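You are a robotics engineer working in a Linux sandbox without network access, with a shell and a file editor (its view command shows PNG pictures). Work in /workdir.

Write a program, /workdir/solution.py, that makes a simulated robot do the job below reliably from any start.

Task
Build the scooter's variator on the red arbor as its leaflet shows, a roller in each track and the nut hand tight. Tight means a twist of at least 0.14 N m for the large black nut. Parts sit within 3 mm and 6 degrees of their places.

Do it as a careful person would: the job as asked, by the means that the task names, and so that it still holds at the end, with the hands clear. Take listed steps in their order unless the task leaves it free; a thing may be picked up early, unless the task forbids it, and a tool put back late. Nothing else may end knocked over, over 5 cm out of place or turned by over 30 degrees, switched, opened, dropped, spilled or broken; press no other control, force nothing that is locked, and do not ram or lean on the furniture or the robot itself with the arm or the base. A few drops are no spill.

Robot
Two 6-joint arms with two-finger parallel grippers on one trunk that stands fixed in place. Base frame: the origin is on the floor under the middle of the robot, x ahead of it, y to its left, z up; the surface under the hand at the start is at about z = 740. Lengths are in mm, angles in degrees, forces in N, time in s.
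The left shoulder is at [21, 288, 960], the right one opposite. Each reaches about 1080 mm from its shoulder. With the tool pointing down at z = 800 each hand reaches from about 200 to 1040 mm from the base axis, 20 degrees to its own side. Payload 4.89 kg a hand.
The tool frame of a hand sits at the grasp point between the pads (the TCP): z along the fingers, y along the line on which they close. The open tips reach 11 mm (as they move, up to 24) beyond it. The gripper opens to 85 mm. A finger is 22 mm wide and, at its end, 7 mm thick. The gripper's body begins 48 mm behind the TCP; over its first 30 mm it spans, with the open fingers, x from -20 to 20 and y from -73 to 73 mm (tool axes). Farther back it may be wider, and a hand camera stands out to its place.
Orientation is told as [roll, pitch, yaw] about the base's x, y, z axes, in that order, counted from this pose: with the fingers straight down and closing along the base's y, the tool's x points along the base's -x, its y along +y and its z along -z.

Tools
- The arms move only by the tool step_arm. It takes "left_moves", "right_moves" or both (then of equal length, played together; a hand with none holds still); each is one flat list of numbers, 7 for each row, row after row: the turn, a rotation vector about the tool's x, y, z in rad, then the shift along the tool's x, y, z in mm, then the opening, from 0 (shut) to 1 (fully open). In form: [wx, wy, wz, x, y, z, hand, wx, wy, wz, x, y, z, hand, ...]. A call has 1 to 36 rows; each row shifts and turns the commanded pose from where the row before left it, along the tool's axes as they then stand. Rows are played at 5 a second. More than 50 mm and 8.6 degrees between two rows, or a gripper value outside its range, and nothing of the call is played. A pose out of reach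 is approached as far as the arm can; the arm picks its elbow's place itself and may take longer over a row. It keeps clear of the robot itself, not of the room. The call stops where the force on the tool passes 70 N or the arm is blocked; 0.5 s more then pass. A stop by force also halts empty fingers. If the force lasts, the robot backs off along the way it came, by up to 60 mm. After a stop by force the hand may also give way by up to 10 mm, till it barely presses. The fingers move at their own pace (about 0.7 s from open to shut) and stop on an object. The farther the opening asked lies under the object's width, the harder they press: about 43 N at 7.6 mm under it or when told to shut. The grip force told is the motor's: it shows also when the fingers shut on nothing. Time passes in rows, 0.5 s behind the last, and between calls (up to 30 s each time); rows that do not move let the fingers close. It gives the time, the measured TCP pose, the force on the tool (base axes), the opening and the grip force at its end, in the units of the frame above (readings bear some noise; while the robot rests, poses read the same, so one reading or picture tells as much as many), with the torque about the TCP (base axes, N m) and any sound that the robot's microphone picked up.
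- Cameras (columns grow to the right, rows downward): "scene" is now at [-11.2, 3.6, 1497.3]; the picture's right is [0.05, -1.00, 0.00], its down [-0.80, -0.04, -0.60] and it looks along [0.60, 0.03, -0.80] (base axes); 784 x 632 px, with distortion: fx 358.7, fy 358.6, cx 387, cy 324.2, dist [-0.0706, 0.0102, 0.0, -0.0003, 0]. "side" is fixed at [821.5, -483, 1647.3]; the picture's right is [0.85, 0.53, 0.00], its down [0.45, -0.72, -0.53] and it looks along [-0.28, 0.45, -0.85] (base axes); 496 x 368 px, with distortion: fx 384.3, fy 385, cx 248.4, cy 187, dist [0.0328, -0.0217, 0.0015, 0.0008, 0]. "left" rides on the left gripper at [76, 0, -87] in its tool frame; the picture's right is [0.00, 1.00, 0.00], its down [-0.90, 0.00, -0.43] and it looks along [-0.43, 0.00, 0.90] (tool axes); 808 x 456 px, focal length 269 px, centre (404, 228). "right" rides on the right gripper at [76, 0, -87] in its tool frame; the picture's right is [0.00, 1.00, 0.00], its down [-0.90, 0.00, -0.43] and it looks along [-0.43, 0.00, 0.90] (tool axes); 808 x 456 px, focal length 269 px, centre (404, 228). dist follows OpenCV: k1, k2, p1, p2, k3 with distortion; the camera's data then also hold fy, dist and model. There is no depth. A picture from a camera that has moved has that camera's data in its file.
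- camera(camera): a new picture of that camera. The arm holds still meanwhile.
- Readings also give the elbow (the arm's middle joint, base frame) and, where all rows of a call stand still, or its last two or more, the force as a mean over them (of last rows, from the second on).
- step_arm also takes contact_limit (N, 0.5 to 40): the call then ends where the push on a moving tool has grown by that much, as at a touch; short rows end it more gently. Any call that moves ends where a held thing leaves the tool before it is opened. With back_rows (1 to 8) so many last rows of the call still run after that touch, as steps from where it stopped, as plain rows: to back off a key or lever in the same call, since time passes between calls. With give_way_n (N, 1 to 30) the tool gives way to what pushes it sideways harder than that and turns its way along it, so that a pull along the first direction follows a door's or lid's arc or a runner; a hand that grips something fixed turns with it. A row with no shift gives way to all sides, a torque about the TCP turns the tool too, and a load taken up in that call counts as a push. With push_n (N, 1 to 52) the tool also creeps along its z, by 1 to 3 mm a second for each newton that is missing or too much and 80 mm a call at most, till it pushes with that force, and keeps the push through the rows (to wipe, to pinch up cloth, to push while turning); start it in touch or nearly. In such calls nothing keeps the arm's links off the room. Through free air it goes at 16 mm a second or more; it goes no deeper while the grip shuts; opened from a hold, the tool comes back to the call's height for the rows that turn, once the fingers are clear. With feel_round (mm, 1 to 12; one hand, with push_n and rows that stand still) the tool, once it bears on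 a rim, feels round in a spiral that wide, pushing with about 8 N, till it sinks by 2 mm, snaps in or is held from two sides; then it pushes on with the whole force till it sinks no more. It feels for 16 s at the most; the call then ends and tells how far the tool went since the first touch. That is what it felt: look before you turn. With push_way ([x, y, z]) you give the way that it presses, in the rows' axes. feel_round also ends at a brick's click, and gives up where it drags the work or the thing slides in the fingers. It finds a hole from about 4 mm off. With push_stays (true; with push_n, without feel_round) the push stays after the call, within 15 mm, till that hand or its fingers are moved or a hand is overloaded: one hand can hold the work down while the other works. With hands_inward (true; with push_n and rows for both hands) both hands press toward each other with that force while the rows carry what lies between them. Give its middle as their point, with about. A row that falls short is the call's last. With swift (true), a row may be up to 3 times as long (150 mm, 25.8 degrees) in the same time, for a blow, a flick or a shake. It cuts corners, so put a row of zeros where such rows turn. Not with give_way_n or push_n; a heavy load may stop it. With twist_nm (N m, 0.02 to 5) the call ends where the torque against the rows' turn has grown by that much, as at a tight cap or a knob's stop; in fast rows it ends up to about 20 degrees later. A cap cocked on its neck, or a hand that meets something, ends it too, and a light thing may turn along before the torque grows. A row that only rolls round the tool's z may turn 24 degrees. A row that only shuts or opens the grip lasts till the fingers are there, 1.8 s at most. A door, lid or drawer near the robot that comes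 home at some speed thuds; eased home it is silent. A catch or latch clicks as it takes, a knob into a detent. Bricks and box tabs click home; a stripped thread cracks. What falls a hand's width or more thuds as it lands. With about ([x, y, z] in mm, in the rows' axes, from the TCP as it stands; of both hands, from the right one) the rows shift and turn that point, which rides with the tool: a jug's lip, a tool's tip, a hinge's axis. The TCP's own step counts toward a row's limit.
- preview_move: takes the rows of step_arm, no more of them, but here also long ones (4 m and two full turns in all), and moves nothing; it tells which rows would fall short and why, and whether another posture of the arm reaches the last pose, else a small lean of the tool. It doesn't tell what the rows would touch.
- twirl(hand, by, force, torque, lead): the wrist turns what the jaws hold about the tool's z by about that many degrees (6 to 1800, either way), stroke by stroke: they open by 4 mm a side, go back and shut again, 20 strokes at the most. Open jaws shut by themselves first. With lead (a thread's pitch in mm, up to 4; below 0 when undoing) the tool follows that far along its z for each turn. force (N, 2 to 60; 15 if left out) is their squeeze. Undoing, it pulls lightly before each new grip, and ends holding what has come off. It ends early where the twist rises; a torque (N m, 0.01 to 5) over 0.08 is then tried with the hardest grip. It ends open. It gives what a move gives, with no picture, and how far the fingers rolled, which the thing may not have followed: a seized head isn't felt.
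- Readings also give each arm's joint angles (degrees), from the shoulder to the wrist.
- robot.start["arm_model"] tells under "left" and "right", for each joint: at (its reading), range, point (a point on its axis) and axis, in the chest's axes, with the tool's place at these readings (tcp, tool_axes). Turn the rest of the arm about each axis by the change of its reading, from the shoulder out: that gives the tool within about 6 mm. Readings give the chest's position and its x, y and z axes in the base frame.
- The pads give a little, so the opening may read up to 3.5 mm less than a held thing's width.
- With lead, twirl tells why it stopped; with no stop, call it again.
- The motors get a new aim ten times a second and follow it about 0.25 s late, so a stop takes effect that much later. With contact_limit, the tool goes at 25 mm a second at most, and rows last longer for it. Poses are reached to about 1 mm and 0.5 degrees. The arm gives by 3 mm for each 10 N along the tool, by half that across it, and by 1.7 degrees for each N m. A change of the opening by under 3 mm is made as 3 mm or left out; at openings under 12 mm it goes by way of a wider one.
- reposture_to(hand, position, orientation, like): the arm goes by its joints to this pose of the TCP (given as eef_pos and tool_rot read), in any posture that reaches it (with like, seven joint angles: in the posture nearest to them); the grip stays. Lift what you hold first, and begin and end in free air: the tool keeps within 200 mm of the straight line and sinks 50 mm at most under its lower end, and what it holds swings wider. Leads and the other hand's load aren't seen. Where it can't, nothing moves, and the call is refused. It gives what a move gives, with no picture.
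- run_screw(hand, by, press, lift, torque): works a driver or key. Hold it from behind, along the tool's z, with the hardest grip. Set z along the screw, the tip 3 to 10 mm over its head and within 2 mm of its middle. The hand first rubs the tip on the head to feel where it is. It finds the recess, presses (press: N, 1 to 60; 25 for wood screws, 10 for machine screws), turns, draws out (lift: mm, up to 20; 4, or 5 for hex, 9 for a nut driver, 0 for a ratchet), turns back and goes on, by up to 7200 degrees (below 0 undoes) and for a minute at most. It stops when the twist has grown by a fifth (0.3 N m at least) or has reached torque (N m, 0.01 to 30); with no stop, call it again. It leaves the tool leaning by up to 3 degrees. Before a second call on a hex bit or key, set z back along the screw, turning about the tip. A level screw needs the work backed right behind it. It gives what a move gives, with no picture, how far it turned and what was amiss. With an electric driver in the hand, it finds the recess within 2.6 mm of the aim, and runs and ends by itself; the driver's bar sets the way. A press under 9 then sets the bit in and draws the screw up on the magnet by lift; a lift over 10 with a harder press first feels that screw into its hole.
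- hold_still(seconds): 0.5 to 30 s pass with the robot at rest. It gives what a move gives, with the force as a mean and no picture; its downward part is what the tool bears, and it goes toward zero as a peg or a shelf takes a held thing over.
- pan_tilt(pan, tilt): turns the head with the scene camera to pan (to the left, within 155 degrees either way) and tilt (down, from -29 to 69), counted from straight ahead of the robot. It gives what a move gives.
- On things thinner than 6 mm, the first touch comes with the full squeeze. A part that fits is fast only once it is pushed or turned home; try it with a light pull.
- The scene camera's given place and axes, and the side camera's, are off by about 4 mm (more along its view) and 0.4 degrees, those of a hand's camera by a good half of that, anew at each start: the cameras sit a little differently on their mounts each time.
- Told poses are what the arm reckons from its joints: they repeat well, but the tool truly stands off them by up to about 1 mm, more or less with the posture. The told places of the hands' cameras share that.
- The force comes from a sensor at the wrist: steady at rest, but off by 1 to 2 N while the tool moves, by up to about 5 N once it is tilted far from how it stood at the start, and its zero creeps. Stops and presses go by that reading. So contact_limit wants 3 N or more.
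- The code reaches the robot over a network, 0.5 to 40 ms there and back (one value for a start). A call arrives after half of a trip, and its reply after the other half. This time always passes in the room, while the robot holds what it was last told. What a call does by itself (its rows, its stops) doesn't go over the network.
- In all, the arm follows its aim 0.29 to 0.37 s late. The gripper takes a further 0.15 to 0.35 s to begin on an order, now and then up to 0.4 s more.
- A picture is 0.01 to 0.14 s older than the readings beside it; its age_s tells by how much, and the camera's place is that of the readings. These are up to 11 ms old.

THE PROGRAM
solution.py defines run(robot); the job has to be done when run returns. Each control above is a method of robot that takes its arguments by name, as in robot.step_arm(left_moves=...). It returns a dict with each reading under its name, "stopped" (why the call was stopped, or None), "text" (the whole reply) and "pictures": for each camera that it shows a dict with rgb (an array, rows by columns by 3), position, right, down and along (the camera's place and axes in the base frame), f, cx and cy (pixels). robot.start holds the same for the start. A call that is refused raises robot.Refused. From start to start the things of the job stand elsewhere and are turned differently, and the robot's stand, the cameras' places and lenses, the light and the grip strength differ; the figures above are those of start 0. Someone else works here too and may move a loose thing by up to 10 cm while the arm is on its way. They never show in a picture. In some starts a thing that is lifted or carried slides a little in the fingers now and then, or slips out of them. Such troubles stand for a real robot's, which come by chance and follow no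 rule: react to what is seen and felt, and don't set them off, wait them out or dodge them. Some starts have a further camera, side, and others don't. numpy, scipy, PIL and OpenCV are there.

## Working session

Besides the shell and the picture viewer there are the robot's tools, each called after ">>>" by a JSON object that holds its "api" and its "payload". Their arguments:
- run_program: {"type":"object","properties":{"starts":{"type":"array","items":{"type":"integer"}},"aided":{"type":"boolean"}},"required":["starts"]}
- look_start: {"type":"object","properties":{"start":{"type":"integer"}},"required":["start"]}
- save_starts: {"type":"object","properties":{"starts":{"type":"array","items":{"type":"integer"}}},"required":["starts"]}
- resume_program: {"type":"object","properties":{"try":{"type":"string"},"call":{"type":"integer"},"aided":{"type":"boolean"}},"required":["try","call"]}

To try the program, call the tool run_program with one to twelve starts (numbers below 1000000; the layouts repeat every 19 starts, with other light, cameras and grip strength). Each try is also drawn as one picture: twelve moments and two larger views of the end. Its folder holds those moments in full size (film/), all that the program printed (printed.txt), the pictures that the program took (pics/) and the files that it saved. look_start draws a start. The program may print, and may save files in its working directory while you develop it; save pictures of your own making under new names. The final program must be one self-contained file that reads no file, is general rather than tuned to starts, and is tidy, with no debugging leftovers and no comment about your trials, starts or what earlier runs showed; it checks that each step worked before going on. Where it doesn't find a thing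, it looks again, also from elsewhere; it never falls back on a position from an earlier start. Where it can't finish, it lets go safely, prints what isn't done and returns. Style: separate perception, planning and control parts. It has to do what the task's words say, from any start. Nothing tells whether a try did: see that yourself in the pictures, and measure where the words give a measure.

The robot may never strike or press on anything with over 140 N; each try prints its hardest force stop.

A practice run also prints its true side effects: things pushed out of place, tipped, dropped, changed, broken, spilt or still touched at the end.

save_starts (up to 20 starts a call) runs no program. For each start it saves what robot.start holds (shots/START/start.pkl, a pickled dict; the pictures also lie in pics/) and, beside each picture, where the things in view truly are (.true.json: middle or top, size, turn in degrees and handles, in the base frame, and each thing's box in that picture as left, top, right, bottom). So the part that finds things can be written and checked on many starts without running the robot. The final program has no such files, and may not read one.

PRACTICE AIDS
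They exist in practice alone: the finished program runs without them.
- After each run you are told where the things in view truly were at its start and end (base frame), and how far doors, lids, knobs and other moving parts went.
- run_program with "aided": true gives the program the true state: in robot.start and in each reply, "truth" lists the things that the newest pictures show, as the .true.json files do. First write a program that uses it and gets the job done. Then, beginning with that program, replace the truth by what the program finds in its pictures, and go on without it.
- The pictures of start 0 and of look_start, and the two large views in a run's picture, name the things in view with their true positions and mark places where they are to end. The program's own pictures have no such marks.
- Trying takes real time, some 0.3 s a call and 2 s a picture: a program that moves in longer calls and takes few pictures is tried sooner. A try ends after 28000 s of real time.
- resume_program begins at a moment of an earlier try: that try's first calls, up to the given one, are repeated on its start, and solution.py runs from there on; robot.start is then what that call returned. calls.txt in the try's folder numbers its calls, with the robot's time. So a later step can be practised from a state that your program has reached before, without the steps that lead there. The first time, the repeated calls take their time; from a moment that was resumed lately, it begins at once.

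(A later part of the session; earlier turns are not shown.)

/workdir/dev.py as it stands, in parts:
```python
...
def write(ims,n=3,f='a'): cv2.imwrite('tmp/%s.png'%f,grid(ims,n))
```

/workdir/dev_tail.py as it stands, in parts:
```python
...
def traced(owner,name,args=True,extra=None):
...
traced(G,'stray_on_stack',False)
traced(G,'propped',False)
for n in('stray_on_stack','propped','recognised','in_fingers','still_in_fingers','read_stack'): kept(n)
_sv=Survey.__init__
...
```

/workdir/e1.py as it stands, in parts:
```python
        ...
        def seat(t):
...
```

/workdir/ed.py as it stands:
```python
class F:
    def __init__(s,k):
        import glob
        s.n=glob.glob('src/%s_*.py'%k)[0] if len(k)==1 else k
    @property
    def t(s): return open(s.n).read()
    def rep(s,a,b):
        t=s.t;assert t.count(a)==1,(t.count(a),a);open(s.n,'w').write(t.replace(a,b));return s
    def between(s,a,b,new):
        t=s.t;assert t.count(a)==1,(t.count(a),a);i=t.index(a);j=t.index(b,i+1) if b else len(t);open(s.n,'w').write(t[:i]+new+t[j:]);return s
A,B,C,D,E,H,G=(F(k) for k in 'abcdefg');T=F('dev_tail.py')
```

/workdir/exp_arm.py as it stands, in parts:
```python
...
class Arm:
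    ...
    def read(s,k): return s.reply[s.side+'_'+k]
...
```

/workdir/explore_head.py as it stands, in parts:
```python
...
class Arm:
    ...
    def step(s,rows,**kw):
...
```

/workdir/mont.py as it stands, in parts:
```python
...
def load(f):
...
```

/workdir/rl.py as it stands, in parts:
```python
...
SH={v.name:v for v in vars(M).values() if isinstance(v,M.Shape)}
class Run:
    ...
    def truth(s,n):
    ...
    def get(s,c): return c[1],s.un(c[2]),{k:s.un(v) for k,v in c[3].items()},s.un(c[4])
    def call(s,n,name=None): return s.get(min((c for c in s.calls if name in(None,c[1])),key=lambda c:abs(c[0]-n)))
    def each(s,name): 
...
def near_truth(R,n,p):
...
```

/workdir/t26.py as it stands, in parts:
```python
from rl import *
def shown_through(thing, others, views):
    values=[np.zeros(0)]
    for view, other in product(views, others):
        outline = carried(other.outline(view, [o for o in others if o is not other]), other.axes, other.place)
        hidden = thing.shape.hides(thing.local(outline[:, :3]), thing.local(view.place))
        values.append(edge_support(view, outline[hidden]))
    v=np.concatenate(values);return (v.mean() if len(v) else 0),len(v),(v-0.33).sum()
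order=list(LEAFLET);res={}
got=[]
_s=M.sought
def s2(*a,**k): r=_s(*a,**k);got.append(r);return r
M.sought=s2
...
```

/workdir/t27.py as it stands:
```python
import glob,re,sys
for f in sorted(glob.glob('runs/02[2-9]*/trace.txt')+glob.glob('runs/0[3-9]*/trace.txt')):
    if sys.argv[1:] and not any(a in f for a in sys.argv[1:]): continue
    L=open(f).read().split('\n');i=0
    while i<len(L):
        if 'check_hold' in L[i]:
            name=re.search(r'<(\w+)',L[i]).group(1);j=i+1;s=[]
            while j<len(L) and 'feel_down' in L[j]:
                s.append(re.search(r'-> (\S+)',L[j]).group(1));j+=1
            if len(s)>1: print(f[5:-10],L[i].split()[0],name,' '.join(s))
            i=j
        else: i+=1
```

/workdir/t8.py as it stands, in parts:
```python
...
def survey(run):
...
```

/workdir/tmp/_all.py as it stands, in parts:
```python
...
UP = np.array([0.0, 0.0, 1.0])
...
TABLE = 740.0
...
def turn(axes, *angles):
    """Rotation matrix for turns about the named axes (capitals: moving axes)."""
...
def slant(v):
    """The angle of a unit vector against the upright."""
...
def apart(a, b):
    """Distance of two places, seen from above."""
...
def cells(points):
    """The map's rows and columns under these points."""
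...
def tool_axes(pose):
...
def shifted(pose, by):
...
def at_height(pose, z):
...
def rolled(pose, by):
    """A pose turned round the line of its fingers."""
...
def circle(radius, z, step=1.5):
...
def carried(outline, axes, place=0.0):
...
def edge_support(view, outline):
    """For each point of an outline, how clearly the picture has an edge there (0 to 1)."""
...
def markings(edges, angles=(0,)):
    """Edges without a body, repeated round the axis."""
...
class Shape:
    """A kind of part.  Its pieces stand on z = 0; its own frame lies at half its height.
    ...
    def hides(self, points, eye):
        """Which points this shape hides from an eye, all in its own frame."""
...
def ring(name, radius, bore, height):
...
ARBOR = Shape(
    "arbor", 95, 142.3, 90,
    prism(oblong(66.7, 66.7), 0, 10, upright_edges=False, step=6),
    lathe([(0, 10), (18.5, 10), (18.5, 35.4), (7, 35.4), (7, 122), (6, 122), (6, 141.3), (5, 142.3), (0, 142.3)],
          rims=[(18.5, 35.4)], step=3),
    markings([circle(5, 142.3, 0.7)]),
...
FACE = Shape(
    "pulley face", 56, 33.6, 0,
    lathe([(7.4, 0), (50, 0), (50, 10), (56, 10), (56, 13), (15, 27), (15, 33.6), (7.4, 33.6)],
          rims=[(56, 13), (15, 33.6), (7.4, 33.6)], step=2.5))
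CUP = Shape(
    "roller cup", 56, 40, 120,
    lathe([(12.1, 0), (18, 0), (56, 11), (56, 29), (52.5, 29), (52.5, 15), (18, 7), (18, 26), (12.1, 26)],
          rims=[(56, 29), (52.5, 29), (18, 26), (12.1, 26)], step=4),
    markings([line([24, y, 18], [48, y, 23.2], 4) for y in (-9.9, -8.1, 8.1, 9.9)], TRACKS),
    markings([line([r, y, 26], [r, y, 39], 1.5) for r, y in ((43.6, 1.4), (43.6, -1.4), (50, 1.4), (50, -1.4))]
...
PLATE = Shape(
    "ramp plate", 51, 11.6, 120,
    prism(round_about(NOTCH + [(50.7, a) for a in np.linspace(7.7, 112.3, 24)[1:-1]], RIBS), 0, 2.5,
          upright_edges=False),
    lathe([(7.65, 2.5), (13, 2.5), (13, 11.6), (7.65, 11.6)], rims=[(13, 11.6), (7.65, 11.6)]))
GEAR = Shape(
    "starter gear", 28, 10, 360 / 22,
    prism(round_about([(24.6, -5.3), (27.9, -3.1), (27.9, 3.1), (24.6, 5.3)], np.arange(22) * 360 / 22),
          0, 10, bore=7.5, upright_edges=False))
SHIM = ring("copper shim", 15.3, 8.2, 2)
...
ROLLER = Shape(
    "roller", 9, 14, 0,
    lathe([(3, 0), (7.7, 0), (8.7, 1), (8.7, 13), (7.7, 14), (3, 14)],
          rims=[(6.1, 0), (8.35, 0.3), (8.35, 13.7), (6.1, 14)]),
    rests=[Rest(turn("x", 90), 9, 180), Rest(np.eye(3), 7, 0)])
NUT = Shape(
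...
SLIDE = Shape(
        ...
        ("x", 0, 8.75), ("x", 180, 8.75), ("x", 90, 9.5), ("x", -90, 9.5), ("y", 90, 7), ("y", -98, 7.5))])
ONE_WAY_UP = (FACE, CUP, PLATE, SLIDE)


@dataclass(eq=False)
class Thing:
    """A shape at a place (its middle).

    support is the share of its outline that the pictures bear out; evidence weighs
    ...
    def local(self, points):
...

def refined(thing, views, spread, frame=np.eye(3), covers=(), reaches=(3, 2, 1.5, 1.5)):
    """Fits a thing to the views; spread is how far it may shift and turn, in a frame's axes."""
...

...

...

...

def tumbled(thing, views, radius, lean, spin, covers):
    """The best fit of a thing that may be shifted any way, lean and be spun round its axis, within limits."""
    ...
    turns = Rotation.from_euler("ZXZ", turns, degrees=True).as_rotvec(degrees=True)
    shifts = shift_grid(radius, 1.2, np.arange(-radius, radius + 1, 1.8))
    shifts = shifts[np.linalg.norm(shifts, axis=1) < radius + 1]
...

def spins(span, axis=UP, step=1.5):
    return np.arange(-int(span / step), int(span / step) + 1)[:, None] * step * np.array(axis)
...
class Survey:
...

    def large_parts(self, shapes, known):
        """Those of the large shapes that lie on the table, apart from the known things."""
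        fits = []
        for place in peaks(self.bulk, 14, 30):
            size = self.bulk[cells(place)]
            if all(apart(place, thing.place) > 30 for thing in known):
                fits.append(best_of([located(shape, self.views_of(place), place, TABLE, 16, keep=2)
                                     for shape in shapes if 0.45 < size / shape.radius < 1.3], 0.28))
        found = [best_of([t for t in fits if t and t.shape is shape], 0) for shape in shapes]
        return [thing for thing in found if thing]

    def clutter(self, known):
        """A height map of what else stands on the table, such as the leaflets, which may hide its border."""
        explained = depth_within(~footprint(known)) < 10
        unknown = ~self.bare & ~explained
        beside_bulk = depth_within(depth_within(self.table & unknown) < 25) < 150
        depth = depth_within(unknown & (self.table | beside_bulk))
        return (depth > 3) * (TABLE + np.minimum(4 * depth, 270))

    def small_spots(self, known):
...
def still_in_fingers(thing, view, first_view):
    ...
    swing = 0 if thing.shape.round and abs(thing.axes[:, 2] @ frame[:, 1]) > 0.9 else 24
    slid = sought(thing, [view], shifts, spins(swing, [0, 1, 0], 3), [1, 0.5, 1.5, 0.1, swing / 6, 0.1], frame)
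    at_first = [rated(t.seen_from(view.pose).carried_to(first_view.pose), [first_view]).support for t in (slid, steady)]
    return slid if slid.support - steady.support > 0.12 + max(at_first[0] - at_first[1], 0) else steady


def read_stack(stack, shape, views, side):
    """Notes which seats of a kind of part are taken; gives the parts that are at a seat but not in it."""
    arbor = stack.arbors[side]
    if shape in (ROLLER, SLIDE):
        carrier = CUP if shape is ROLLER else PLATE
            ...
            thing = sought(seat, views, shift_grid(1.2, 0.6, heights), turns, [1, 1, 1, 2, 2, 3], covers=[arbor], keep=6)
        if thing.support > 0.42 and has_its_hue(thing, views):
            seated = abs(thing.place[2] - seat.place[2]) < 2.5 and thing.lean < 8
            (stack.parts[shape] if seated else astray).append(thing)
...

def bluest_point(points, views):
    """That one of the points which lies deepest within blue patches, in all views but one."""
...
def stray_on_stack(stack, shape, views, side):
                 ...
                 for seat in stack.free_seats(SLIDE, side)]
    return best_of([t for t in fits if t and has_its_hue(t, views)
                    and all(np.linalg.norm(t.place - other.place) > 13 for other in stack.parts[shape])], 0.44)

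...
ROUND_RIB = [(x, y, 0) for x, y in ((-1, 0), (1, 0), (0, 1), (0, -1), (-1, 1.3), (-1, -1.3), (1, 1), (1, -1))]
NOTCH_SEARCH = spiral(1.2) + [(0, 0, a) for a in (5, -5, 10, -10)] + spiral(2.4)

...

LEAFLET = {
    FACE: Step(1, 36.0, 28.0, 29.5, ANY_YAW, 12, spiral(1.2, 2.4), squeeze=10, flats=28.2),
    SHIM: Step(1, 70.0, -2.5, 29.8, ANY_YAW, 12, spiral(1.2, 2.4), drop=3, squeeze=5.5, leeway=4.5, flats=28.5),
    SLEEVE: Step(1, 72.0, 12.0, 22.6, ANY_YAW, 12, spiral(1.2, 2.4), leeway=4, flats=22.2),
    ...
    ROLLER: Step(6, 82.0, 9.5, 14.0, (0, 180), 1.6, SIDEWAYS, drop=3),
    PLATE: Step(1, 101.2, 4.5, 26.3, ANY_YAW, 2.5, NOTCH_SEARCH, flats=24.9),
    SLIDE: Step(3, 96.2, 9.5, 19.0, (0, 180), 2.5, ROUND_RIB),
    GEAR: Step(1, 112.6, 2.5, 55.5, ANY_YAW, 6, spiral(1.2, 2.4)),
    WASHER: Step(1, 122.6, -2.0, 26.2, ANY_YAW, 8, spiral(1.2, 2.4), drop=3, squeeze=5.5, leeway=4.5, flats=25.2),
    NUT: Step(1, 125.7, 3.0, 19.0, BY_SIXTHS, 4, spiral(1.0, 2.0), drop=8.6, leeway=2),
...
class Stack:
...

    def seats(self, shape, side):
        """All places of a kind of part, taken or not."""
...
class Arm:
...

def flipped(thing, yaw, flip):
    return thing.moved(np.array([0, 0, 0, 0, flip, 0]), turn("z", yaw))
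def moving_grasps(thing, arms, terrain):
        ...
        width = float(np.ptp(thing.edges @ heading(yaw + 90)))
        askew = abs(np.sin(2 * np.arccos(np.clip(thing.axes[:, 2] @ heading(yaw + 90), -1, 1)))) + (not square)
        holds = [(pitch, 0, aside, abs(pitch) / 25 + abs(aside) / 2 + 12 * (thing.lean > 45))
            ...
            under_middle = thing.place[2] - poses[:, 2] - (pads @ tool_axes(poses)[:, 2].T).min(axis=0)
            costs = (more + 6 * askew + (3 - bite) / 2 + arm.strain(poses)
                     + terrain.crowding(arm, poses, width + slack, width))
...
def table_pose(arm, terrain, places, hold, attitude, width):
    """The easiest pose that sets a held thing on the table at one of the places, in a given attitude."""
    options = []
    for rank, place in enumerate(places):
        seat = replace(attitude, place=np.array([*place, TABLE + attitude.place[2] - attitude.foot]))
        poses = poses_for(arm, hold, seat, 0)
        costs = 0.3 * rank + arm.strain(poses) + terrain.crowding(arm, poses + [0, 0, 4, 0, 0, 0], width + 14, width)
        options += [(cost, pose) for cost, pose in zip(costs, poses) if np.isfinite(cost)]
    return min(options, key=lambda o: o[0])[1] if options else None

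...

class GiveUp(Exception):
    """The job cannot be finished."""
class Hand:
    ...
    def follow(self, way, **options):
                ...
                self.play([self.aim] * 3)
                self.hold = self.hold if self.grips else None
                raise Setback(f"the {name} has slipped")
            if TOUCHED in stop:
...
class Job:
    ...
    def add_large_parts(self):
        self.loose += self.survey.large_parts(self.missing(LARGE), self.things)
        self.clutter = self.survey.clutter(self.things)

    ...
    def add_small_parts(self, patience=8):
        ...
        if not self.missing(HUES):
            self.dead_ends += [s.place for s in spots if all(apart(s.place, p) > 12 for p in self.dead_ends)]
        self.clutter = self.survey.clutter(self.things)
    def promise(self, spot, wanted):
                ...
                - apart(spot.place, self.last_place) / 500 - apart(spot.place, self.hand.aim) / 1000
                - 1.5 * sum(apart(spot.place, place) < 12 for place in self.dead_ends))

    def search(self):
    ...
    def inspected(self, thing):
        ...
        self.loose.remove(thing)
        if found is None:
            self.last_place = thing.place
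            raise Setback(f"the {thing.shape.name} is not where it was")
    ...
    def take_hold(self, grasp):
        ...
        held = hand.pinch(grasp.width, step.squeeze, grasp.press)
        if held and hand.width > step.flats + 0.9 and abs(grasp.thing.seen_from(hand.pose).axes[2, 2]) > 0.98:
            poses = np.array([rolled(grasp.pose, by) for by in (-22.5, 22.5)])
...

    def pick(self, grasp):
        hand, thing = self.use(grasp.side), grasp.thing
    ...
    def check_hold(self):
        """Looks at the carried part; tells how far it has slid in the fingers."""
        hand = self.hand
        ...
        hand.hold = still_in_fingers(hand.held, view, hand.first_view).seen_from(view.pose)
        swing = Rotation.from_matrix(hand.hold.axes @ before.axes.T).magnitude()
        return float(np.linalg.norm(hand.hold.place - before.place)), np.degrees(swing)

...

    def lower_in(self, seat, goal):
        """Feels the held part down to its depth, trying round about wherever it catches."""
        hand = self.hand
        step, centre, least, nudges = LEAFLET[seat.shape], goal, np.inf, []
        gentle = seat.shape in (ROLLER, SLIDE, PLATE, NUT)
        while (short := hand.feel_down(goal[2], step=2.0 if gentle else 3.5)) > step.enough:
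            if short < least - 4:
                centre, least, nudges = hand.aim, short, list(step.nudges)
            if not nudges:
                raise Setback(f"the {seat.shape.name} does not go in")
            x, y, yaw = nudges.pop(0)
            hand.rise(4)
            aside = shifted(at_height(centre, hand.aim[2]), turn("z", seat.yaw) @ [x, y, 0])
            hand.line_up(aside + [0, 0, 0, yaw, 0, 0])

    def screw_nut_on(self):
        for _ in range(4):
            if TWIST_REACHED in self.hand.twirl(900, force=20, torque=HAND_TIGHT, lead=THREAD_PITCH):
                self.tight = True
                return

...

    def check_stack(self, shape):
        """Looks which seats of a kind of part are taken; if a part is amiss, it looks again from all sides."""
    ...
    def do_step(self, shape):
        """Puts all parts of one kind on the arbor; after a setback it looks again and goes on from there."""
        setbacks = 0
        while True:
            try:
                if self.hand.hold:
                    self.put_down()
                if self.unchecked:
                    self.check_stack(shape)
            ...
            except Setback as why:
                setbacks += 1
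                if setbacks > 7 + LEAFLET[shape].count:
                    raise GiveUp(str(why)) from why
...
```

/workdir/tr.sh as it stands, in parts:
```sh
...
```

```bash
cd /workdir; ./tr.sh 023_start11 585 640 150 "zzz"; ./tr.sh 023_start8 300 320 150 zzz;  ./tr.sh 025_start5 245 275 150 zzz; ./tr.sh 025_start18 1020 1062 150 zzz
```

```text
#585   examine [[736.0, 205.0, 744.8]] -> <plate [736.7, 206.1, 745.2] y61.8 l0.2 s0.71 ~amp plate[-0.3, 0.1, -0.8] y-88 t0> 
#585 pick [{l [736.6, 206.0, 767.7, -8.2, -0.1] w26/40 c0.0 f0}]
#591   feel_down [767.7] -> 0.3 [736.7, 206.3, 768.0, -8.3, 0.1, 0.0] F[0.4, 0.0, 1.5] w40.3
#592   pinch [26.3] -> True 
#595   pinch [26.3] -> True 
#597   in_fingers  -> <plate [736.7, 206.0, 745.1] y61.6 l0.0 s0.74 ~amp plate[-0.3, -0.0, -0.9] y-89 t0> w26.4 in tool [-0.0, -0.4, 22.9]
#601   check_hold  -> [0.3 0.0] <plate [664.6, -18.2, 896.0] y70.0 l0.0 s0.54 ~amp plate[-0.4, -0.2, -1.0] y-90 t0>
#603   feel_down [869.7] -> 10.1 [665.0, -17.9, 879.8, 22.5, 0.1, -0.1] F[0.1, 0.0, 1.3] w24.8
#608   feel_down [869.7] -> 12.2 [664.0, -18.4, 881.9, 22.5, -0.3, -0.5] F[3.4, 0.1, -1.4] w24.8
#613   feel_down [869.7] -> 15.9 [665.6, -18.3, 885.6, 22.5, 0.4, 0.1] F[-2.7, -0.6, -2.1] w24.8
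#618   feel_down [869.7] -> 12.4 [665.0, -19.2, 882.1, 22.5, 0.2, 0.1] F[0.4, 1.2, -0.6] w24.8
#623   feel_down [869.7] -> 14.7 [664.7, -17.7, 884.4, 22.4, 0.2, -0.7] F[0.7, -2.7, -1.8] w24.8
#628   feel_down [869.7] -> 17.0 [664.2, -18.9, 886.7, 22.4, -0.1, -0.3] F[0.4, 0.1, -1.1] w24.8
#631   feel_down [869.7] -> 10.1 [665.1, -18.2, 879.8, 22.4, 0.1, 0.2] F[0.3, 0.2, 1.7] w24.8
#635   feel_down [869.7] -> 10.2 [665.7, -18.8, 879.9, 22.4, 0.1, 0.3] F[-1.0, 0.5, 2.0] w24.8
#640   feel_down [869.7] -> 12.7 [664.4, -18.1, 882.4, 22.4, -0.4, -0.4] F[3.9, -2.9, -2.5] w24.8
#301   in_fingers  -> <sleeve [793.2, -304.6, 753.8] y-101.9 l0.2 s0.62 ~ve sleeve[0.2, 0.4, -1.2] y67 t0> w22.4 in tool [0.3, -0.1, 20.7]
#305   check_hold  -> [0.1 0.0] <sleeve [643.6, 67.9, 905.0] y-66.1 l0.1 s0.63 ~ve sleeve[-0.4, -0.1, -1.0] y103 t1>
#307   feel_down [847.9] -> 13.6 [643.8, 66.7, 861.5, 33.9, 0.1, -0.1] F[0.7, 0.9, -1.1] w22.4
#312   feel_down [847.9] -> 13.1 [642.9, 66.5, 861.0, 33.9, -0.1, -0.3] F[3.8, -0.7, -1.2] w22.4
#317   feel_down [847.9] -> 12.9 [644.1, 66.3, 860.8, 33.9, 0.0, -0.3] F[-1.9, -0.3, -1.4] w22.4
#247   pinch [29.8] -> True 
#249   in_fingers  -> <shim [730.6, -165.7, 760.3] y-9.0 l0.1 s0.54 ~pper shim[-1.4, -0.7, 0.3] y-92 t0> w30.4 in tool [1.1, 0.2, 20.4]
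#253   check_hold  -> [0.1 0.0] <shim [634.4, -10.1, 890.4] y-15.2 l0.6 s0.65 ~pper shim[-1.6, -0.1, 0.4] y-99 t1>
#255   feel_down [835.7] -> 42.7 [635.3, -9.8, 878.4, 24.8, 0.3, -0.3] F[-0.1, 0.0, 0.0] w28.9
#260   feel_down [835.7] -> 37.8 [634.0, -10.0, 873.5, 24.8, -0.2, -0.4] F[2.7, 0.1, -1.0] w28.5
#266 SETBACK the copper shim has slipped
#267   STOP stopped in row 3 (right hand): the held thing left the tool; the commanded pose is now the measured one
#268 SETBACK the right arm did not get there
#274   read_stack  -> [] [<shim [634.3, -10.9, 809.6] y174.5 l1.1 s0.73 ~pper shim[-0.7, 0.1, -1.4] y-85 t0>]
#274 do_step [sleeve]
#1024   feel_down [773.4] -> -0.0 [573.0, -253.3, 773.4, -75.6, -0.2, 0.0] F[2.2, -0.7, -0.7] w33.1
#1025   pinch [19.0] -> True 
#1027   in_fingers  -> <piece [573.1, -253.6, 748.6] y104.4 l0.0 s0.73 ~ide piece[0.1, -0.6, -0.4] y105 t0> w18.8 in tool [-0.2, 0.1, 24.8]
#1032   check_hold  -> [0.4 0.0] <piece [665.9, 19.1, 868.9] y-81.7 l0.1 s0.50 ~ide piece[-0.1, 0.1, -0.1] y-82 t0>
#1035   feel_down [870.4] -> 6.0 [667.8, 18.4, 876.4, 98.3, -0.1, 0.0] F[2.6, 0.5, 0.2] w18.8
#1038   feel_down [870.4] -> 4.6 [667.8, 19.7, 875.0, 98.3, -0.1, 0.1] F[1.0, -0.2, 0.7] w18.8
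#1041   feel_down [870.4] -> 4.7 [667.9, 17.8, 875.1, 98.3, -0.1, 0.1] F[1.2, -0.9, 0.9] w18.8
#1044   feel_down [870.4] -> 4.4 [668.6, 18.8, 874.8, 98.3, -0.1, 0.1] F[2.2, -0.3, 1.0] w18.8
#1047   feel_down [870.4] -> 4.1 [666.8, 18.1, 874.5, 98.3, -0.1, 0.1] F[1.6, -1.4, 1.0] w18.8
#1050   feel_down [870.4] -> 4.5 [669.1, 19.5, 874.9, 98.3, -0.1, 0.0] F[1.7, -0.6, 0.3] w18.8
#1053   feel_down [870.4] -> 6.4 [666.3, 18.6, 876.8, 98.3, 0.1, 0.0] F[1.5, 0.0, 0.6] w18.8
#1056   feel_down [870.4] -> 3.5 [668.7, 17.3, 873.9, 98.6, -0.1, 0.1] F[1.5, -0.4, 0.3] w18.8
#1059   feel_down [870.4] -> 3.6 [667.0, 17.1, 874.0, 98.6, -0.1, 0.1] F[1.8, -0.6, 1.0] w18.8
#1059 SETBACK the slide piece does not go in
#1060 put_down []
#1062   feel_down [770.7] -> 2.5 [518.7, 17.7, 773.2, 28.6, -0.2, 0.0] F[1.9, -0.6, -0.4] w18.8
```

```bash
cd /workdir; cat sl.py; python3 sl.py 2>&1 | cut -c1-200 | tail -30
```

```text
import sys,glob,re,numpy as np
n=0
for d in sorted(sum((glob.glob('runs/%s*'%a) for a in sys.argv[1:]),[])):
    last=None
    for l in open(d+'/trace.txt'):
        m=re.search(r'~.{9}\[(.*?)\] y(-?\d+) t(\d+)',l)
        if 'in_fingers' in l: last=m and np.array(eval(m.group(1)));name=l.split('<')[1].split()[0];n+=1
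        if 'check_hold' in l and m and last is not None:
            e=np.array(eval(m.group(1)));s=float(l.split('[')[1].split()[0])
            if name!='roller' and s>1 or abs(e[2]-last[2])>1.5 and s<3 or (int(m.group(3))>3 and name!='roller'): print(d[5:],l.strip()[:150],last)
        if 'left the tool' in l: print(d[5:],name,l[:40])
print(n,'carries')
0 carries
```

```bash
cd /workdir; cat > sl2.py <<'E'
# real slips: where, and where the thing came to lie
import sys,glob,pickle,re,numpy as np
for d in sorted(sum((glob.glob('runs/%s*'%a) for a in sys.argv[1:]),[])):
    try: start,log,*_=pickle.load(open(d+'/log.pkl','rb'))
    except Exception: continue
    T=open(d+'/trace.txt').read()
    m=re.search(r'<arbor \[(.*?)\]',T)
    if not m: continue
    arb=np.array(eval(m.group(1)))
    for m in re.finditer(r'#(\d+) SETBACK the (.*) has slipped',T):
        n=int(m.group(1));name=m.group(2)
        if re.search(r'#(%d|%d) DROP'%(n-1,n-2),T): continue
        kw,r=log[n-1][1:];side='left' if 'left_moves' in kw else 'right'
        p=np.array(r[side+'_eef_pos'])
        before=[l[2].get('truth') for l in log[:n] if l[0]=='camera'][-1] or []
        seen={}
        for l in [l for l in log[n:] if l[0]=='camera'][:8]:
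            for t in l[2].get('truth') or []:
                if t['name'].endswith(name) and not any(b['name']==t['name'] and np.linalg.norm(np.array(b['centre'])-t['centre'])<4 for b in before): seen.setdefault(tuple(np.round(np.array(t['centre'])/9)),t)
        ts=sorted(seen.values(),key=lambda t:np.linalg.norm(t['centre']-p))[:1]
        print(d[5:],n,name,'hand r%.0f z%.0f'%(np.hypot(*(p-arb)[:2]),p[2]),['r%.0f z%d t%d'%(np.hypot(*(t['centre']-arb)[:2]),t['centre'][2],t['tilt']) for t in ts])
E
python3 sl2.py 019 02
```

```text
022_start0 213 pulley face hand r182 z811 []
022_start1 188 pulley face hand r189 z811 []
023_start11 190 pulley face hand r159 z894 ['r183 z757 t0']
024_start14 317 drive sleeve hand r230 z842 ['r310 z751 t90']
024_start14 937 nut hand r138 z854 []
024_start15 261 pulley face hand r175 z877 []
024_start15 433 roller cup hand r347 z806 ['r344 z760 t0']
024_start15 492 roller cup hand r279 z842 ['r339 z760 t0']
024_start15 761 roller hand r79 z907 []
024_start16 459 roller hand r75 z908 []
025_start13 191 pulley face hand r184 z812 []
025_start19 172 slide piece hand r153 z840 ['r111 z749 t90']
025_start19 493 roller cup hand r261 z841 []
025_start22 638 roller hand r134 z887 []
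025_start5 266 copper shim hand r2 z878 ['r0 z811 t0']
```

```bash
cd /workdir; cat > tmp/e.py <<'E'
from ed import *
# 1 presence
C.rep('''def refined(thing, views, spread,''','''def shown_through(thing, others, views):
    """How well the pictures bear out those edges of other things which this one would hide."""
    values = [np.zeros(1)]
    for view, other in product(views, others):
        outline = carried(other.outline(view, [o for o in others if o is not other]), other.axes, other.place)
        hidden = thing.shape.hides(thing.local(outline[:, :3]), thing.local(view.place))
        values.append(edge_support(view, outline[hidden]))
    return float(np.concatenate(values).mean())


def refined(thing, views, spread,''')
D.rep('''def read_stack(stack, shape, views, side):''','''def is_on_stack(thing, stack, views):
    """Whether a fit is a part indeed, rather than the edges of what lies under it."""
    others = [other for other in stack.things if other.shape is not thing.shape]
    return (thing.support > 0.42 and has_its_hue(thing, views)
            and (thing.shape in (ROLLER, SHIM) or thing.support > shown_through(thing, others, views) + 0.05))


def read_stack(stack, shape, views, side):''')
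D.rep("        if thing.support > 0.42 and has_its_hue(thing, views):\n            seated","        if is_on_stack(thing, stack, views):\n            seated")
D.rep('''    return best_of([t for t in fits if t and has_its_hue(t, views)
                    and all(np.linalg.norm(t.place - other.place) > 13 for other in stack.parts[shape])], 0.44)''',
'''    return best_of([t for t in fits if t and is_on_stack(t, stack, views) and not stack.has(t)], 0.44)''')
E.rep('''    def seats(self, shape, side):''','''    def has(self, thing):
        """Whether a thing takes up the room of one of its kind that is in its seat."""
        return any(np.linalg.norm(thing.place - other.place) < 14 for other in self.parts[thing.shape])

    def seats(self, shape, side):''')
# 2
G.rep("        if found is None:\n            self.last_place = thing.place","        if found is None or self.stack.has(found):\n            self.last_place = thing.place")
# 3
E.rep('''    """The easiest pose that sets a held thing on the table at one of the places, in a given attitude."""''',
'''    """The easiest pose that sets a held thing on the table at one of the places, in a given attitude.

    A thing that is left lying gets its top toward the robot, from where it can be set upright.
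    """''')
E.rep('''width + 14, width)
        options +=''','''width + 14, width)
        costs += 2 * (hold.shape in ONE_WAY_UP) * (tool_axes(poses) @ hold.axes[:, 2])[:, 0]
        options +=''')
# 4
D.between('''    slid = sought(thing, [view], shifts, spins(swing''','''def is_on_stack''','''    slid = sought(thing, [view], shifts, spins(swing, [0, 1, 0], 3), [1, 0.5, 1.5, 0.1, swing / 6, 0.1], frame)
    if thing.shape in (CUP, PLATE):
        spun = sought(thing, [view], shift_grid(0.6, 0.6), spins(24), [0.5, 0.5, 0.3, 0.1, 0.1, 3], frame)
        slid = max(slid, spun, key=lambda t: t.support)
    at_first = [rated(t.seen_from(view.pose).carried_to(first_view.pose), [first_view]).support for t in (slid, steady)]
    return slid if slid.support - steady.support > 0.12 + max(at_first[0] - at_first[1], -0.08) else steady


''')
G.rep('''        swing = Rotation.from_matrix(hand.hold.axes @ before.axes.T).magnitude()
        return float(np.linalg.norm(hand.hold.place - before.place)), np.degrees(swing)''',
'''        return float(np.linalg.norm(hand.hold.place - before.place)), slant(hand.hold.axes[:, 2] @ before.axes)''')
G.rep('''tells how far it has slid in the fingers."""''','''tells how far it has slid and swung in the fingers."""''')
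G.between('''        if held and hand.width > step.flats + 0.9''','''    def pick''','''        if held and abs(grasp.thing.seen_from(hand.pose).axes[2, 2]) > 0.98:
            first, askew = hand.aim, off_flats(hand.width, step.flats)
            poses = np.array([rolled(grasp.pose, by) for by in (-askew, askew)])
            costs = hand.arm.strain(poses) + self.terrain(grasp.thing).crowding(hand.arm, poses, grasp.opening, grasp.width)
            for cost, by in sorted(zip(costs, (-askew, askew))):
                if hand.width > step.flats + 0.7 and np.isfinite(cost):
                    hand.set_fingers(grasp.opening)
                    hand.move(rolled(first, by))
                    held = hand.pinch(grasp.width, step.squeeze, 0)
        return held

''')
E.rep('''def flipped(thing''','''def off_flats(width, flats):
    """The angle by which fingers stand off two of a part's eight facets, from the width that they measure."""
    return 22.5 - float(np.degrees(np.arccos(min(max(width / flats, 1) * np.cos(np.radians(22.5)), 1))))


def flipped(thing''')
E
PYTHONPATH=. python3 tmp/e.py
cat > t28.py <<'E'
# widths at first pinch, second pinch, and at check_hold
import sys,glob,pickle,re,numpy as np
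res={}
for d in sorted(sum((glob.glob('runs/%s*'%a) for a in sys.argv[1:]),[])):
    start,log,*_=pickle.load(open(d+'/log.pkl','rb'));ws=[]
    def w(n):
        while log[n-1][0]=='camera': n-=1
        kw,r=log[n-1][1:];return r[('left' if 'left_moves' in kw else 'right')+'_grip_width']
    for l in open(d+'/trace.txt'):
        m=re.match(r'#(\d+) ',l)
        if not m: continue
        n=int(m.group(1))
        if ' pick ' in l: ws=[]
        if ' pinch ' in l: ws.append(w(n))
        if 'check_hold' in l: res.setdefault(l.split('<')[1].split()[0],[]).append('/'.join(map(str,ws))+'>%s'%w(n))
for k,v in res.items():
    if k not in('roller','piece','nut'): print(k,' '.join(v))
E
python3 t28.py 023 024 025
```

```text
face 31.4/28.7>28.7 28.8>28.8 28.9>28.9 30.1/31.1>31.1 28.8>28.8 31.6/29.2>28.8 31.4/29.0>29.0 28.4>28.4 30.7/28.5>28.5 28.4>28.4 31.2/29.1>29.1 31.2/28.5>28.5 28.1>28.1 28.8>28.8 28.3>28.3 29.9/30.4>30.4 28.4>28.4 28.3>28.3 28.9>28.9 28.9>28.9
shim 30.7/28.5>28.5 30.8/28.9>28.9 28.8>28.8 30.8/28.8>28.8 28.8>28.8 30.4/30.4>30.4 28.4>28.4 30.4/30.4>30.4 28.4>28.4 30.4/29.9>29.9 30.9/28.5>28.5 28.7>28.7 30.4/30.4>30.4 30.9/28.8>28.8 28.7>28.7 29.6/30.8>30.8 30.8/28.9>28.9 30.8/28.3>28.3 30.4/30.4>30.4
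sleeve 23.2/23.7>23.7 22.2>22.2 22.3>22.3 22.4>22.4 22.4>22.4 23.8/22.4>22.4 21.9>21.9 22.3>22.0 22.8>22.8 22.1>22.1 22.5>22.5 22.0>22.0 23.2/23.6>23.6 23.6/23.6>23.6 22.1>22.1 22.3>22.3 23.6/23.2>23.2 22.0>22.0 23.6/23.6>23.6 23.8/23.0>23.0
cup 35.2>35.2 35.9>35.9 35.3>35.3 35.2>35.2 35.2>35.2 35.3>35.3 35.9>35.9 35.3>35.3 36.0>36.0 35.1>35.1 35.1>35.1 36.0>36.0 36.0>36.0 35.3>34.0 36.0>36.0 35.2>35.2 35.9>35.9 35.1>35.1 35.9>35.9
plate 26.4/26.4>24.8 26.5/26.5>26.5 26.8/24.8>24.8 24.8>24.8 26.7/24.8>24.8 24.8>24.8 26.4/26.4>26.4 24.7>24.7 26.1/26.7>26.7 26.4/26.4>26.4 24.8>24.8 26.4/26.4>26.4 24.9>24.9 26.9/25.0>25.0
gear 55.7>55.7 56.0>56.0 55.2>55.2 54.0>54.0 55.1>55.1 55.1>55.1 56.1>56.1 55.9>55.9 54.9>54.9 54.5>54.5 55.5>55.5 55.4>55.4
washer 25.3>25.3 26.8/25.9>25.9 25.2>25.2 26.8/25.2>25.2 26.7/24.8>24.8 25.1>25.1 26.4/24.8>24.8 24.7>24.7 26.7/26.1>26.1 26.7/24.9>24.9 26.0>26.0
```

```bash
cd /workdir; cat > tmp/e.py <<'E'
from ed import *
E.rep("flats=28.2","flats=28.6").rep("flats=28.5","flats=28.6").rep("flats=24.9","flats=24.8").rep("flats=25.2","flats=25.0")
E.rep('''NOTCH_SEARCH = spiral(1.2) + [(0, 0, a) for a in (5, -5, 10, -10)] + spiral(2.4)''',
'''ROUND_POST = [(0, 0, 0)] + spiral(1.2, 2.4)
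NOTCH_SEARCH = [(0, 0, a) for a in (0, 4, -4, 8, -8, 13, -13)] + spiral(1.2, 2.4)''')
t=E.t;i=t.index('LEAFLET = {');open(E.n,'w').write(t[:i]+t[i:].replace('spiral(1.2, 2.4)','ROUND_POST'))
G.between('''    def lower_in''','''    def screw_nut_on''','''    def lower_in(self, seat, goal):
        """Feels the held part down to its depth, trying round about wherever it catches."""
        hand, step = self.hand, LEAFLET[seat.shape]
        on_post, gentle = seat.shape not in (ROLLER, SLIDE), seat.shape in (ROLLER, SLIDE, PLATE, NUT)
        centre, least, nudges, limit = goal, np.inf, [], 4.5
        while (short := hand.feel_down(goal[2], 2.0 if gentle else 3.5, limit)) > step.enough:
            if short < least - 4:
                centre, least, nudges = hand.aim, short, list(step.nudges)
            if not nudges:
                raise Setback(f"the {seat.shape.name} does not go in")
            x, y, yaw = nudges.pop(0)
            hand.move(at_height(hand.aim, centre[2] + 4))
            aside = shifted(centre, turn("z", seat.yaw) @ [x, y, 4]) + [0, 0, 0, yaw, 0, 0]
            if on_post:
                hand.move(aside)
                limit = 7.0
            else:
                hand.line_up(aside)

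''')
E
PYTHONPATH=. python3 tmp/e.py
cat > t29.py <<'E'
from rl import *
n=0
for r in sys.argv[1:]:
    R=Run(r)
    for k,a,kw,res in R.each('still_in_fingers'):
        n+=1;t=still_in_fingers(*a)
        d=np.linalg.norm(t.place-a[0].place);s=np.degrees(Rotation.from_matrix(t.axes@a[0].axes.T).magnitude())
        if d>1 or s>2:
            tr=near_truth(R,k,t.place)
            print(r,k,t.shape.name,'moved %.1f %.1f'%(d,s),'s%.2f was %.2f'%(t.support,res.support),tr and ((t.place-tr['centre']).round(1),(a[0].place-tr['centre']).round(1),tr['tilt']))
print(n)
E
(python3 t29.py 023_start11 024_start10 024_start12 024_start14 024_start15 & python3 t29.py 024_start16 024_start17 024_start18 025_start22 025_start5; wait)
```

```text
023_start11 601 ramp plate moved 0.3 10.5 s0.69 was 0.54 (array([-0.4, -0.1, -1. ]), array([-0.5, -0.1, -0.7]), 0)
023_start11 812 gold washer moved 2.6 0.2 s0.67 was 0.67 (array([ 0.6,  1.4, -2. ]), array([-1.5,  0.7, -0.6]), 0)
024_start10 766 gold washer moved 1.4 1.4 s0.68 was 0.59 (array([ 1. ,  0.6, -2. ]), array([-0.1, -0.1, -1.4]), 0)
024_start12 562 slide piece moved 1.3 15.0 s0.63 was 0.54 (array([ 0.8, -0.4, -0.5]), array([-0.5, -0.4, -0.8]), 0)
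024_start12 721 nut moved 1.6 2.3 s0.72 was 0.64 (array([-1.1,  0.7, 29.7]), array([-2.1,  0.7, 30.9]), 0)
024_start14 434 drive sleeve moved 1.9 1.3 s0.63 was 0.63 (array([-0.3, -1.5,  0.9]), array([ 0.8, -0.7,  2.2]), 180)
77
024_start16 733 gold washer moved 0.8 2.3 s0.64 was 0.55 (array([ 0.3,  0. , -0.2]), array([-0.4, -0.1, -0.6]), 0)
78
```

```bash
cd /workdir; cat > tmp/e.py <<'E'
from ed import *
D.between('''    slid = sought(thing, [view], shifts, spins(swing''','''def is_on_stack''','''    slid = sought(thing, [view], shifts, spins(swing, [0, 1, 0], 3), [1, 0.5, 1.5, 0.1, swing / 6, 0.1], frame)
    margins = {steady: 0.0, slid: 0.12}
    if thing.shape is PLATE:
        margins[sought(thing, [view], shift_grid(0.6, 0.6), spins(24), [0.5, 0.5, 0.3, 0.1, 0.1, 3], frame)] = 0.04
    at_first = {t: rated(t.seen_from(view.pose).carried_to(first_view.pose), [first_view]).support for t in margins}
    return max(margins, key=lambda t: t.support - margins[t] - max(at_first[t] - at_first[steady], 0))


''')
E
PYTHONPATH=. python3 tmp/e.py; python3 t29.py 023_start11 024_start12; grep -n "DROP\|survey\|SETBACK" runs/025_start2/trace.txt | head -8;  grep -n "DROP\|survey\|SETBACK" runs/025_start15/trace.txt | head -8; cat t23.py; grep -h "DROP.*\(face\|cup\|plate\|gear\)" runs/025*/trace.txt | wc -l
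```

```text
023_start11 601 ramp plate moved 0.3 10.5 s0.69 was 0.54 (array([-0.4, -0.1, -1. ]), array([-0.5, -0.1, -0.7]), 0)
023_start11 812 gold washer moved 2.6 0.2 s0.67 was 0.67 (array([ 0.6,  1.4, -2. ]), array([-1.5,  0.7, -0.6]), 0)
34
1:#2 survey_table []
24:#174 DROP pulley face 6 [620.1, 19.3, 940.4, -22.3, 0.3, 0.0]
25:#175 SETBACK the pulley face has slipped
29:#198 survey_table []
32:#246 SETBACK the pulley face is not where it was
33:#246 survey_table []
36:#293 SETBACK the pulley face is not where it was
37:#293 survey_table []
1:#2 survey_table []
30:#198 DROP pulley face 9 [627.0, 84.7, 942.5, -21.5, 0.1, -0.2]
31:#199 SETBACK the pulley face has slipped
33:#201 SETBACK the left arm did not get there
35:#203 SETBACK the left arm did not get there
37:#205 SETBACK the left arm did not get there
38:#207 SETBACK the left arm did not get there
40:#209 SETBACK the left arm did not get there
from rl import *

R=Run(sys.argv[1]);n=int(sys.argv[2])
print([c[0] for c in R.calls if c[1]=='Survey'])
_,a,_,_=R.call(n,'Survey')
sv=Survey(a[0])
_,b,_,_=R.call(n-30,'read_stack')
st=b[0]
board=Survey(R.get([c for c in R.calls if c[1]=='Survey'][0])[1][0]).board()
known=[*st.things,board]
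known+=sv.large_parts([s for s in LARGE if not st.parts[s]],known)
cl=sv.clutter(known)
spots=sv.small_spots(known)
t=sv.mosaic([body for thing in known for body in tall_bodies(thing)])
im=np.clip(np.dstack([t[...,2]+t[...,1]+t[...,0],t[...,2],t[...,2]+t[...,1]])*70+150,0,255).astype(np.uint8)
im2=np.dstack([sv.bare*120,sv.table*80,np.clip(cl-TABLE,0,255)]).astype(np.uint8)
ims=[]
for i in(im,im2):
    i=cv2.resize(i,None,fx=2,fy=2)[::-1,::-1].copy()
    for s in spots:
        r,c=cells(s.place);p=(i.shape[1]-2*int(c),i.shape[0]-2*int(r))
        cv2.circle(i,p,14,(0,255,255),1);cv2.putText(i,'%.1f %.1f'%(s.merit,s.hue[0]),(p[0]+14,p[1]),0,0.4,(0,0,255) if len(ims)==0 else (255,255,255),1)
    ims.append(i)
cv2.imwrite('tmp/a.png',ims[0]);cv2.imwrite('tmp/b.png',cv2.resize(ims[1],None,fx=.6,fy=.6))
for s in sorted(spots,key=lambda s:-s.merit): print(s.place,s.hue.round(2),round(s.merit,1))
6
```

```bash
cd /workdir; cat > tmp/e.py <<'E'
from ed import *
C.rep('''ONE_WAY_UP = (FACE, CUP, PLATE, SLIDE)
''','''ONE_WAY_UP = (FACE, CUP, PLATE, SLIDE)
RIMS = {  # the large parts as they look at any yaw
    FACE: FACE,
    CUP: Shape("", CUP.radius, CUP.height, 0, CUP.pieces[0]),
    PLATE: Shape("", PLATE.radius, PLATE.height, 0, markings([circle(50.7, 1.5, 3)]), PLATE.pieces[1]),
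    GEAR: ring("", 26.5, 7.5, GEAR.height)}
''')
C.between('''def tumbled(''','''    shifts = shift_grid(radius, 1.2''','''def leanings(most, step):
    """Directions and angles by which something may lean, spread evenly."""
    return [(way, tilt) for tilt in np.arange(0, most + 1, step)
            for way in np.linspace(0, 360, max(1, round(330 / step * np.sin(np.radians(tilt)))), endpoint=False)]


def tumbled(thing, views, radius, lean, spin, covers):
    """The best fit of a thing that may be shifted any way, lean and be spun round its axis, within limits."""
    turns = [(way, tilt, twist - way) for way, tilt in leanings(lean, 15) for twist in spins(spin, step=18)[:, 2]]
    turns = Rotation.from_euler("ZXZ", turns, degrees=True).as_rotvec(degrees=True)
''')
C.rep('''def spins(span''','''def askew(shape, views, feet, covers):
    """The best fit of a large part that leans any way, with its lowest side as high as one of the feet under it."""
    tries = [best_shift(Thing(RIMS[shape], feet.mean(axis=0) + UP * (shape.height / 2 + shape.radius * tilt / 80),
                              turn("ZX", way, tilt)), views, feet - feet.mean(axis=0))
             for way, tilt in leanings(42, 7)]
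    tries.sort(key=lambda t: -t.support)
    rim = max((refined(t, views, [3, 3, 3, 4, 4, 0], t.axes, covers) for t in tries[:8]), key=lambda t: t.evidence)
    return sought(replace(rim, shape=shape), views, np.zeros((1, 3)), spins(shape.rests[0].period / 2, step=2),
                  [1, 1, 1, 2, 2, 0 if shape.round else 3], rim.axes, covers, keep=4)


def spins(span''')
E.rep("        askew = abs(np.sin","        skew = abs(np.sin").rep("6 * askew","6 * skew")
t=G.t;open(G.n,'w').write(t.replace('askew','angle'))
D.between('''    def large_parts(''','''    def clutter''','''    def large_parts(self, shapes, known):
        """The fits of large shapes that lie flat on the table, apart from the known things."""
        fits = []
        for place in peaks(self.bulk, 14, 30):
            size = self.bulk[cells(place)]
            if all(apart(place, thing.place) > 30 for thing in known):
                fits.append(best_of([located(shape, self.views_of(place), place, TABLE, 16, keep=2)
                                     for shape in shapes if 0.45 < size / shape.radius < 1.3], 0))
        return [thing for thing in fits if thing]

    def fallen_part(self, shape, known, near):
        """The best fit of a large part that has come down near a place, where it may lean on other things."""
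        feet = np.array([near[0], near[1], TABLE]) + shift_grid(120, 2.5, (0, 6, 12))
        covers = [thing for thing in known if thing.shape in (ARBOR, FACE, CUP)]
        for thing in covers:
            feet = feet[np.linalg.norm((feet - thing.place)[:, :2], axis=1) > 30]
        return askew(shape, self.views_of(near), feet, covers)

''')
G.rep('''        self.loose += self.survey.large_parts(self.missing(LARGE), self.things)
''','''        fits = self.survey.large_parts(self.missing(LARGE), self.things)
        for shape in self.missing(LARGE):
            if self.surveys > 1:
                fits.append(self.survey.fallen_part(shape, self.things, self.last_place))
            found = best_of([t for t in fits if t.shape is shape and (t.support > 0.45 or not self.failures_at(t.place))], 0.28)
            self.loose += [found] if found else []
''')
G.rep('''                - 1.5 * sum(apart(spot.place, place) < 12 for place in self.dead_ends))
''','''                - 1.5 * self.failures_at(spot.place))

    def failures_at(self, place):
        return sum(apart(place, other) < 12 for other in self.dead_ends)
''')
G.rep("for s in spots if all(apart(s.place, p) > 12 for p in self.dead_ends)]","for s in spots if not self.failures_at(s.place)]")
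G.rep('''            self.last_place = thing.place
            raise Setback(f"the {thing.shape.name} is not where it was")''','''            self.last_place = thing.place
            self.dead_ends += [thing.place] if thing.shape in LARGE else []
            raise Setback(f"the {thing.shape.name} is not where it was")''')
E
PYTHONPATH=. python3 tmp/e.py
cat > t30.py <<'E'
from rl import *
import re
for r in sys.argv[1:]:
    R=Run(r);T=open(R.dir+'/trace.txt').read()
    for m in re.finditer(r'#(\d+) DROP (pulley face|roller cup|ramp plate|starter gear) \d+ (.*)',T):
        n=int(m.group(1));sh=SH[m.group(2)];near=np.array(eval(m.group(3)))
        c=next((c for c in R.calls if c[1]=='Survey' and n<c[0]<n+130),None)
        if not c: print(r,n,sh.name,'no survey');continue
        vs=R.get(c)[1][0];sv=Survey(vs)
        st=R.call(n+10,'read_stack')[1][0]
        tr=[t for v in vs for t in R.truth(v.n) if t['name'].endswith(sh.name)]
        t0=time.time();t=sv.fallen_part(sh,st.things,near)
        print(r,n,sh.name,'r%.0f'%apart(near,st.arbor.place),t.place.round(1),'lean %.1f s%.2f e%.0f'%(t.lean,t.support,t.evidence),tr and (tr[0]['centre'],tr[0]['tilt'],'r%.0f'%apart(tr[0]['centre'],st.arbor.place)),'%.0fs'%(time.time()-t0),['%.2f/%.0f'%(u.support,u.evidence) for u in sv.large_parts([sh],st.things) if u.support>.25])
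E
python3 t30.py $(cd runs; ls -d 025*)
```

```text
025_start15 198 pulley face no survey
025_start18 176 pulley face r1 [656.8 173.2 763. ] lean 5.6 s0.79 e347 ([658.0, 174.0, 762.0], 6, 'r114') 22s ['0.58/196', '0.47/101', '0.31/-14', '0.25/-57']
025_start18 912 ramp plate no survey
025_start19 414 roller cup r256 [455.5 282.6 759.6] lean 0.5 s0.62 e450 ([456.0, 283.0, 760.0], 0, 'r321') 21s ['0.61/427']
025_start2 174 pulley face r1 [609.8 108.9 765.3] lean 8.4 s0.74 e326 ([609.0, 109.0, 765.0], 9, 'r90') 21s ['0.28/-10', '0.32/-8', '0.45/97', '0.26/-34']
025_start22 399 roller cup r220 [393.8 186.2 759.8] lean 0.4 s0.64 e358 ([394.0, 186.0, 760.0], 0, 'r310') 21s ['0.63/286']
```

```bash
cd /workdir; cat > tmp/e.py <<'E'
from ed import *
G.rep("t.support > 0.45 or not self.failures_at","t.support > 0.55 or not self.failures_at")
G.rep('''            self.last_place = thing.place
            self.dead_ends += [thing.place] if thing.shape in LARGE else []
''','''            if thing.shape in LARGE:
                self.dead_ends.append(thing.place)
            else:
                self.last_place = thing.place
''')
H.rep('''class GiveUp(''','''class Fall(Setback):
    """A part has fallen out of the fingers."""


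class GiveUp(''')
H.rep('''                self.hold = self.hold if self.grips else None
                raise Setback(f"the {name} has slipped")''','''                if self.grips:
                    raise Setback(f"the {name} has slid in the fingers")
                self.hold = None
                raise Fall(f"the {name} has slipped out of the fingers")''')
G.rep('''        setbacks = 0
        while True:
            try:
                if self.hand.hold:
                    self.put_down()
''','''        setbacks, fallen = 0, False
        while True:
            try:
                if self.hand.hold:
                    self.put_down()
                if fallen:
                    self.note_fall(shape)
                    fallen = False
''')
G.rep('''                setbacks += 1
''','''                setbacks, fallen = setbacks + 1, fallen or isinstance(why, Fall)
''')
G.rep('''    def check_stack(self, shape):''','''    def note_fall(self, shape):
        """Notes where a part fell; if a large one may hang on the post, it looks for that from a safe height."""
        self.last_place = self.hand.pose
        if shape in self.missing(LARGE) and apart(self.last_place, self.stack.arbor.place) < 90:
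            views = self.look_round(self.stack.arbor.point(0, 0, ARBOR.height + shape.height - 20), 3)
            if caught := caught_on_post(self.stack, shape, views):
                self.loose.append(caught)
                self.unchecked = False

    def check_stack(self, shape):''')
D.rep('''def bluest_point(''','''def caught_on_post(stack, shape, views):
    """A large part that hangs on the arbor's post short of its seat, or None."""
    seat = stack.seats(shape, "left")[0]
    feet = seat.point(0, 0, 0) + shift_grid(12, 1.5, np.arange(-12, ARBOR.height - LEAFLET[shape].foot + 3, 3))
    thing = askew(shape, views, feet, [stack.arbor])
    return thing if thing.place[2] > seat.place[2] + 6 and is_on_stack(thing, stack, views) else None


def bluest_point(''')
T.rep("traced(G,'propped',False)","traced(G,'propped',False);traced(G,'caught_on_post',False);traced(Survey,'fallen_part')")
T.rep("for n in('stray_on_stack',","for n in('caught_on_post','stray_on_stack',")
E
PYTHONPATH=. python3 tmp/e.py; sed -i 's/has slipped/has slipped.*/; s/SETBACK the (.\*) has/SETBACK the (.*?) has/' sl2.py; python3 lj.py 025_start5 264-269 | cut -c1-220
```

```text
264 r 1 [633.7, -10.1, 877.4] [-0.5, -0.2, 24.7] F [10.6, -1.5, -2.2] J [24.8, 35.5, 0.0, 82.9, 118.7, 90.5, 0.1] E [281.0, -310.1, 1306.0] 
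265 r 12 [634.0, -12.7, 877.9] [-0.7, -0.2, 24.6] F [1.0, -6.6, -0.2] J [24.7, 35.4, 0.0, 83.1, 118.7, 90.7, 0.0] E [281.0, -311.1, 1306.0] stopped in row 3 (right hand): the force on the tool changed by as much as was a
266 r 3 [634.1, -12.7, 878.0] [-0.8, -0.2, 24.6] F [1.5, -6.8, -0.4] J [24.7, 35.4, 0.0, 83.1, 118.7, 90.8, 0.0] E [281.0, -311.1, 1306.0] 
267 r 4 [632.6, -10.4, 903.8] [-0.4, -0.4, 24.6] F [-0.3, -0.4, -0.2] J [24.8, 33.7, 0.0, 81.7, 115.8, 90.4, 0.1] E [271.1, -315.0, 1314.0] stopped in row 3 (right hand): the held thing left the tool; the commanded pose 
268 r 3 [633.1, -9.7, 878.3] [-0.2, 0.1, 24.6] F [-0.3, -0.3, 0.5] J [24.7, 35.5, 0.0, 82.6, 118.1, 90.2, 0.1] E [281.8, -310.0, 1306.2] 
269 r 3 [634.2, -10.9, 879.2] [-0.2, 0.1, 29.9] F [-0.4, -0.1, 0.9] J [24.6, 35.5, 0.0, 82.6, 118.0, 90.2, -5.3] E [281.9, -310.9, 1306.2] 
```

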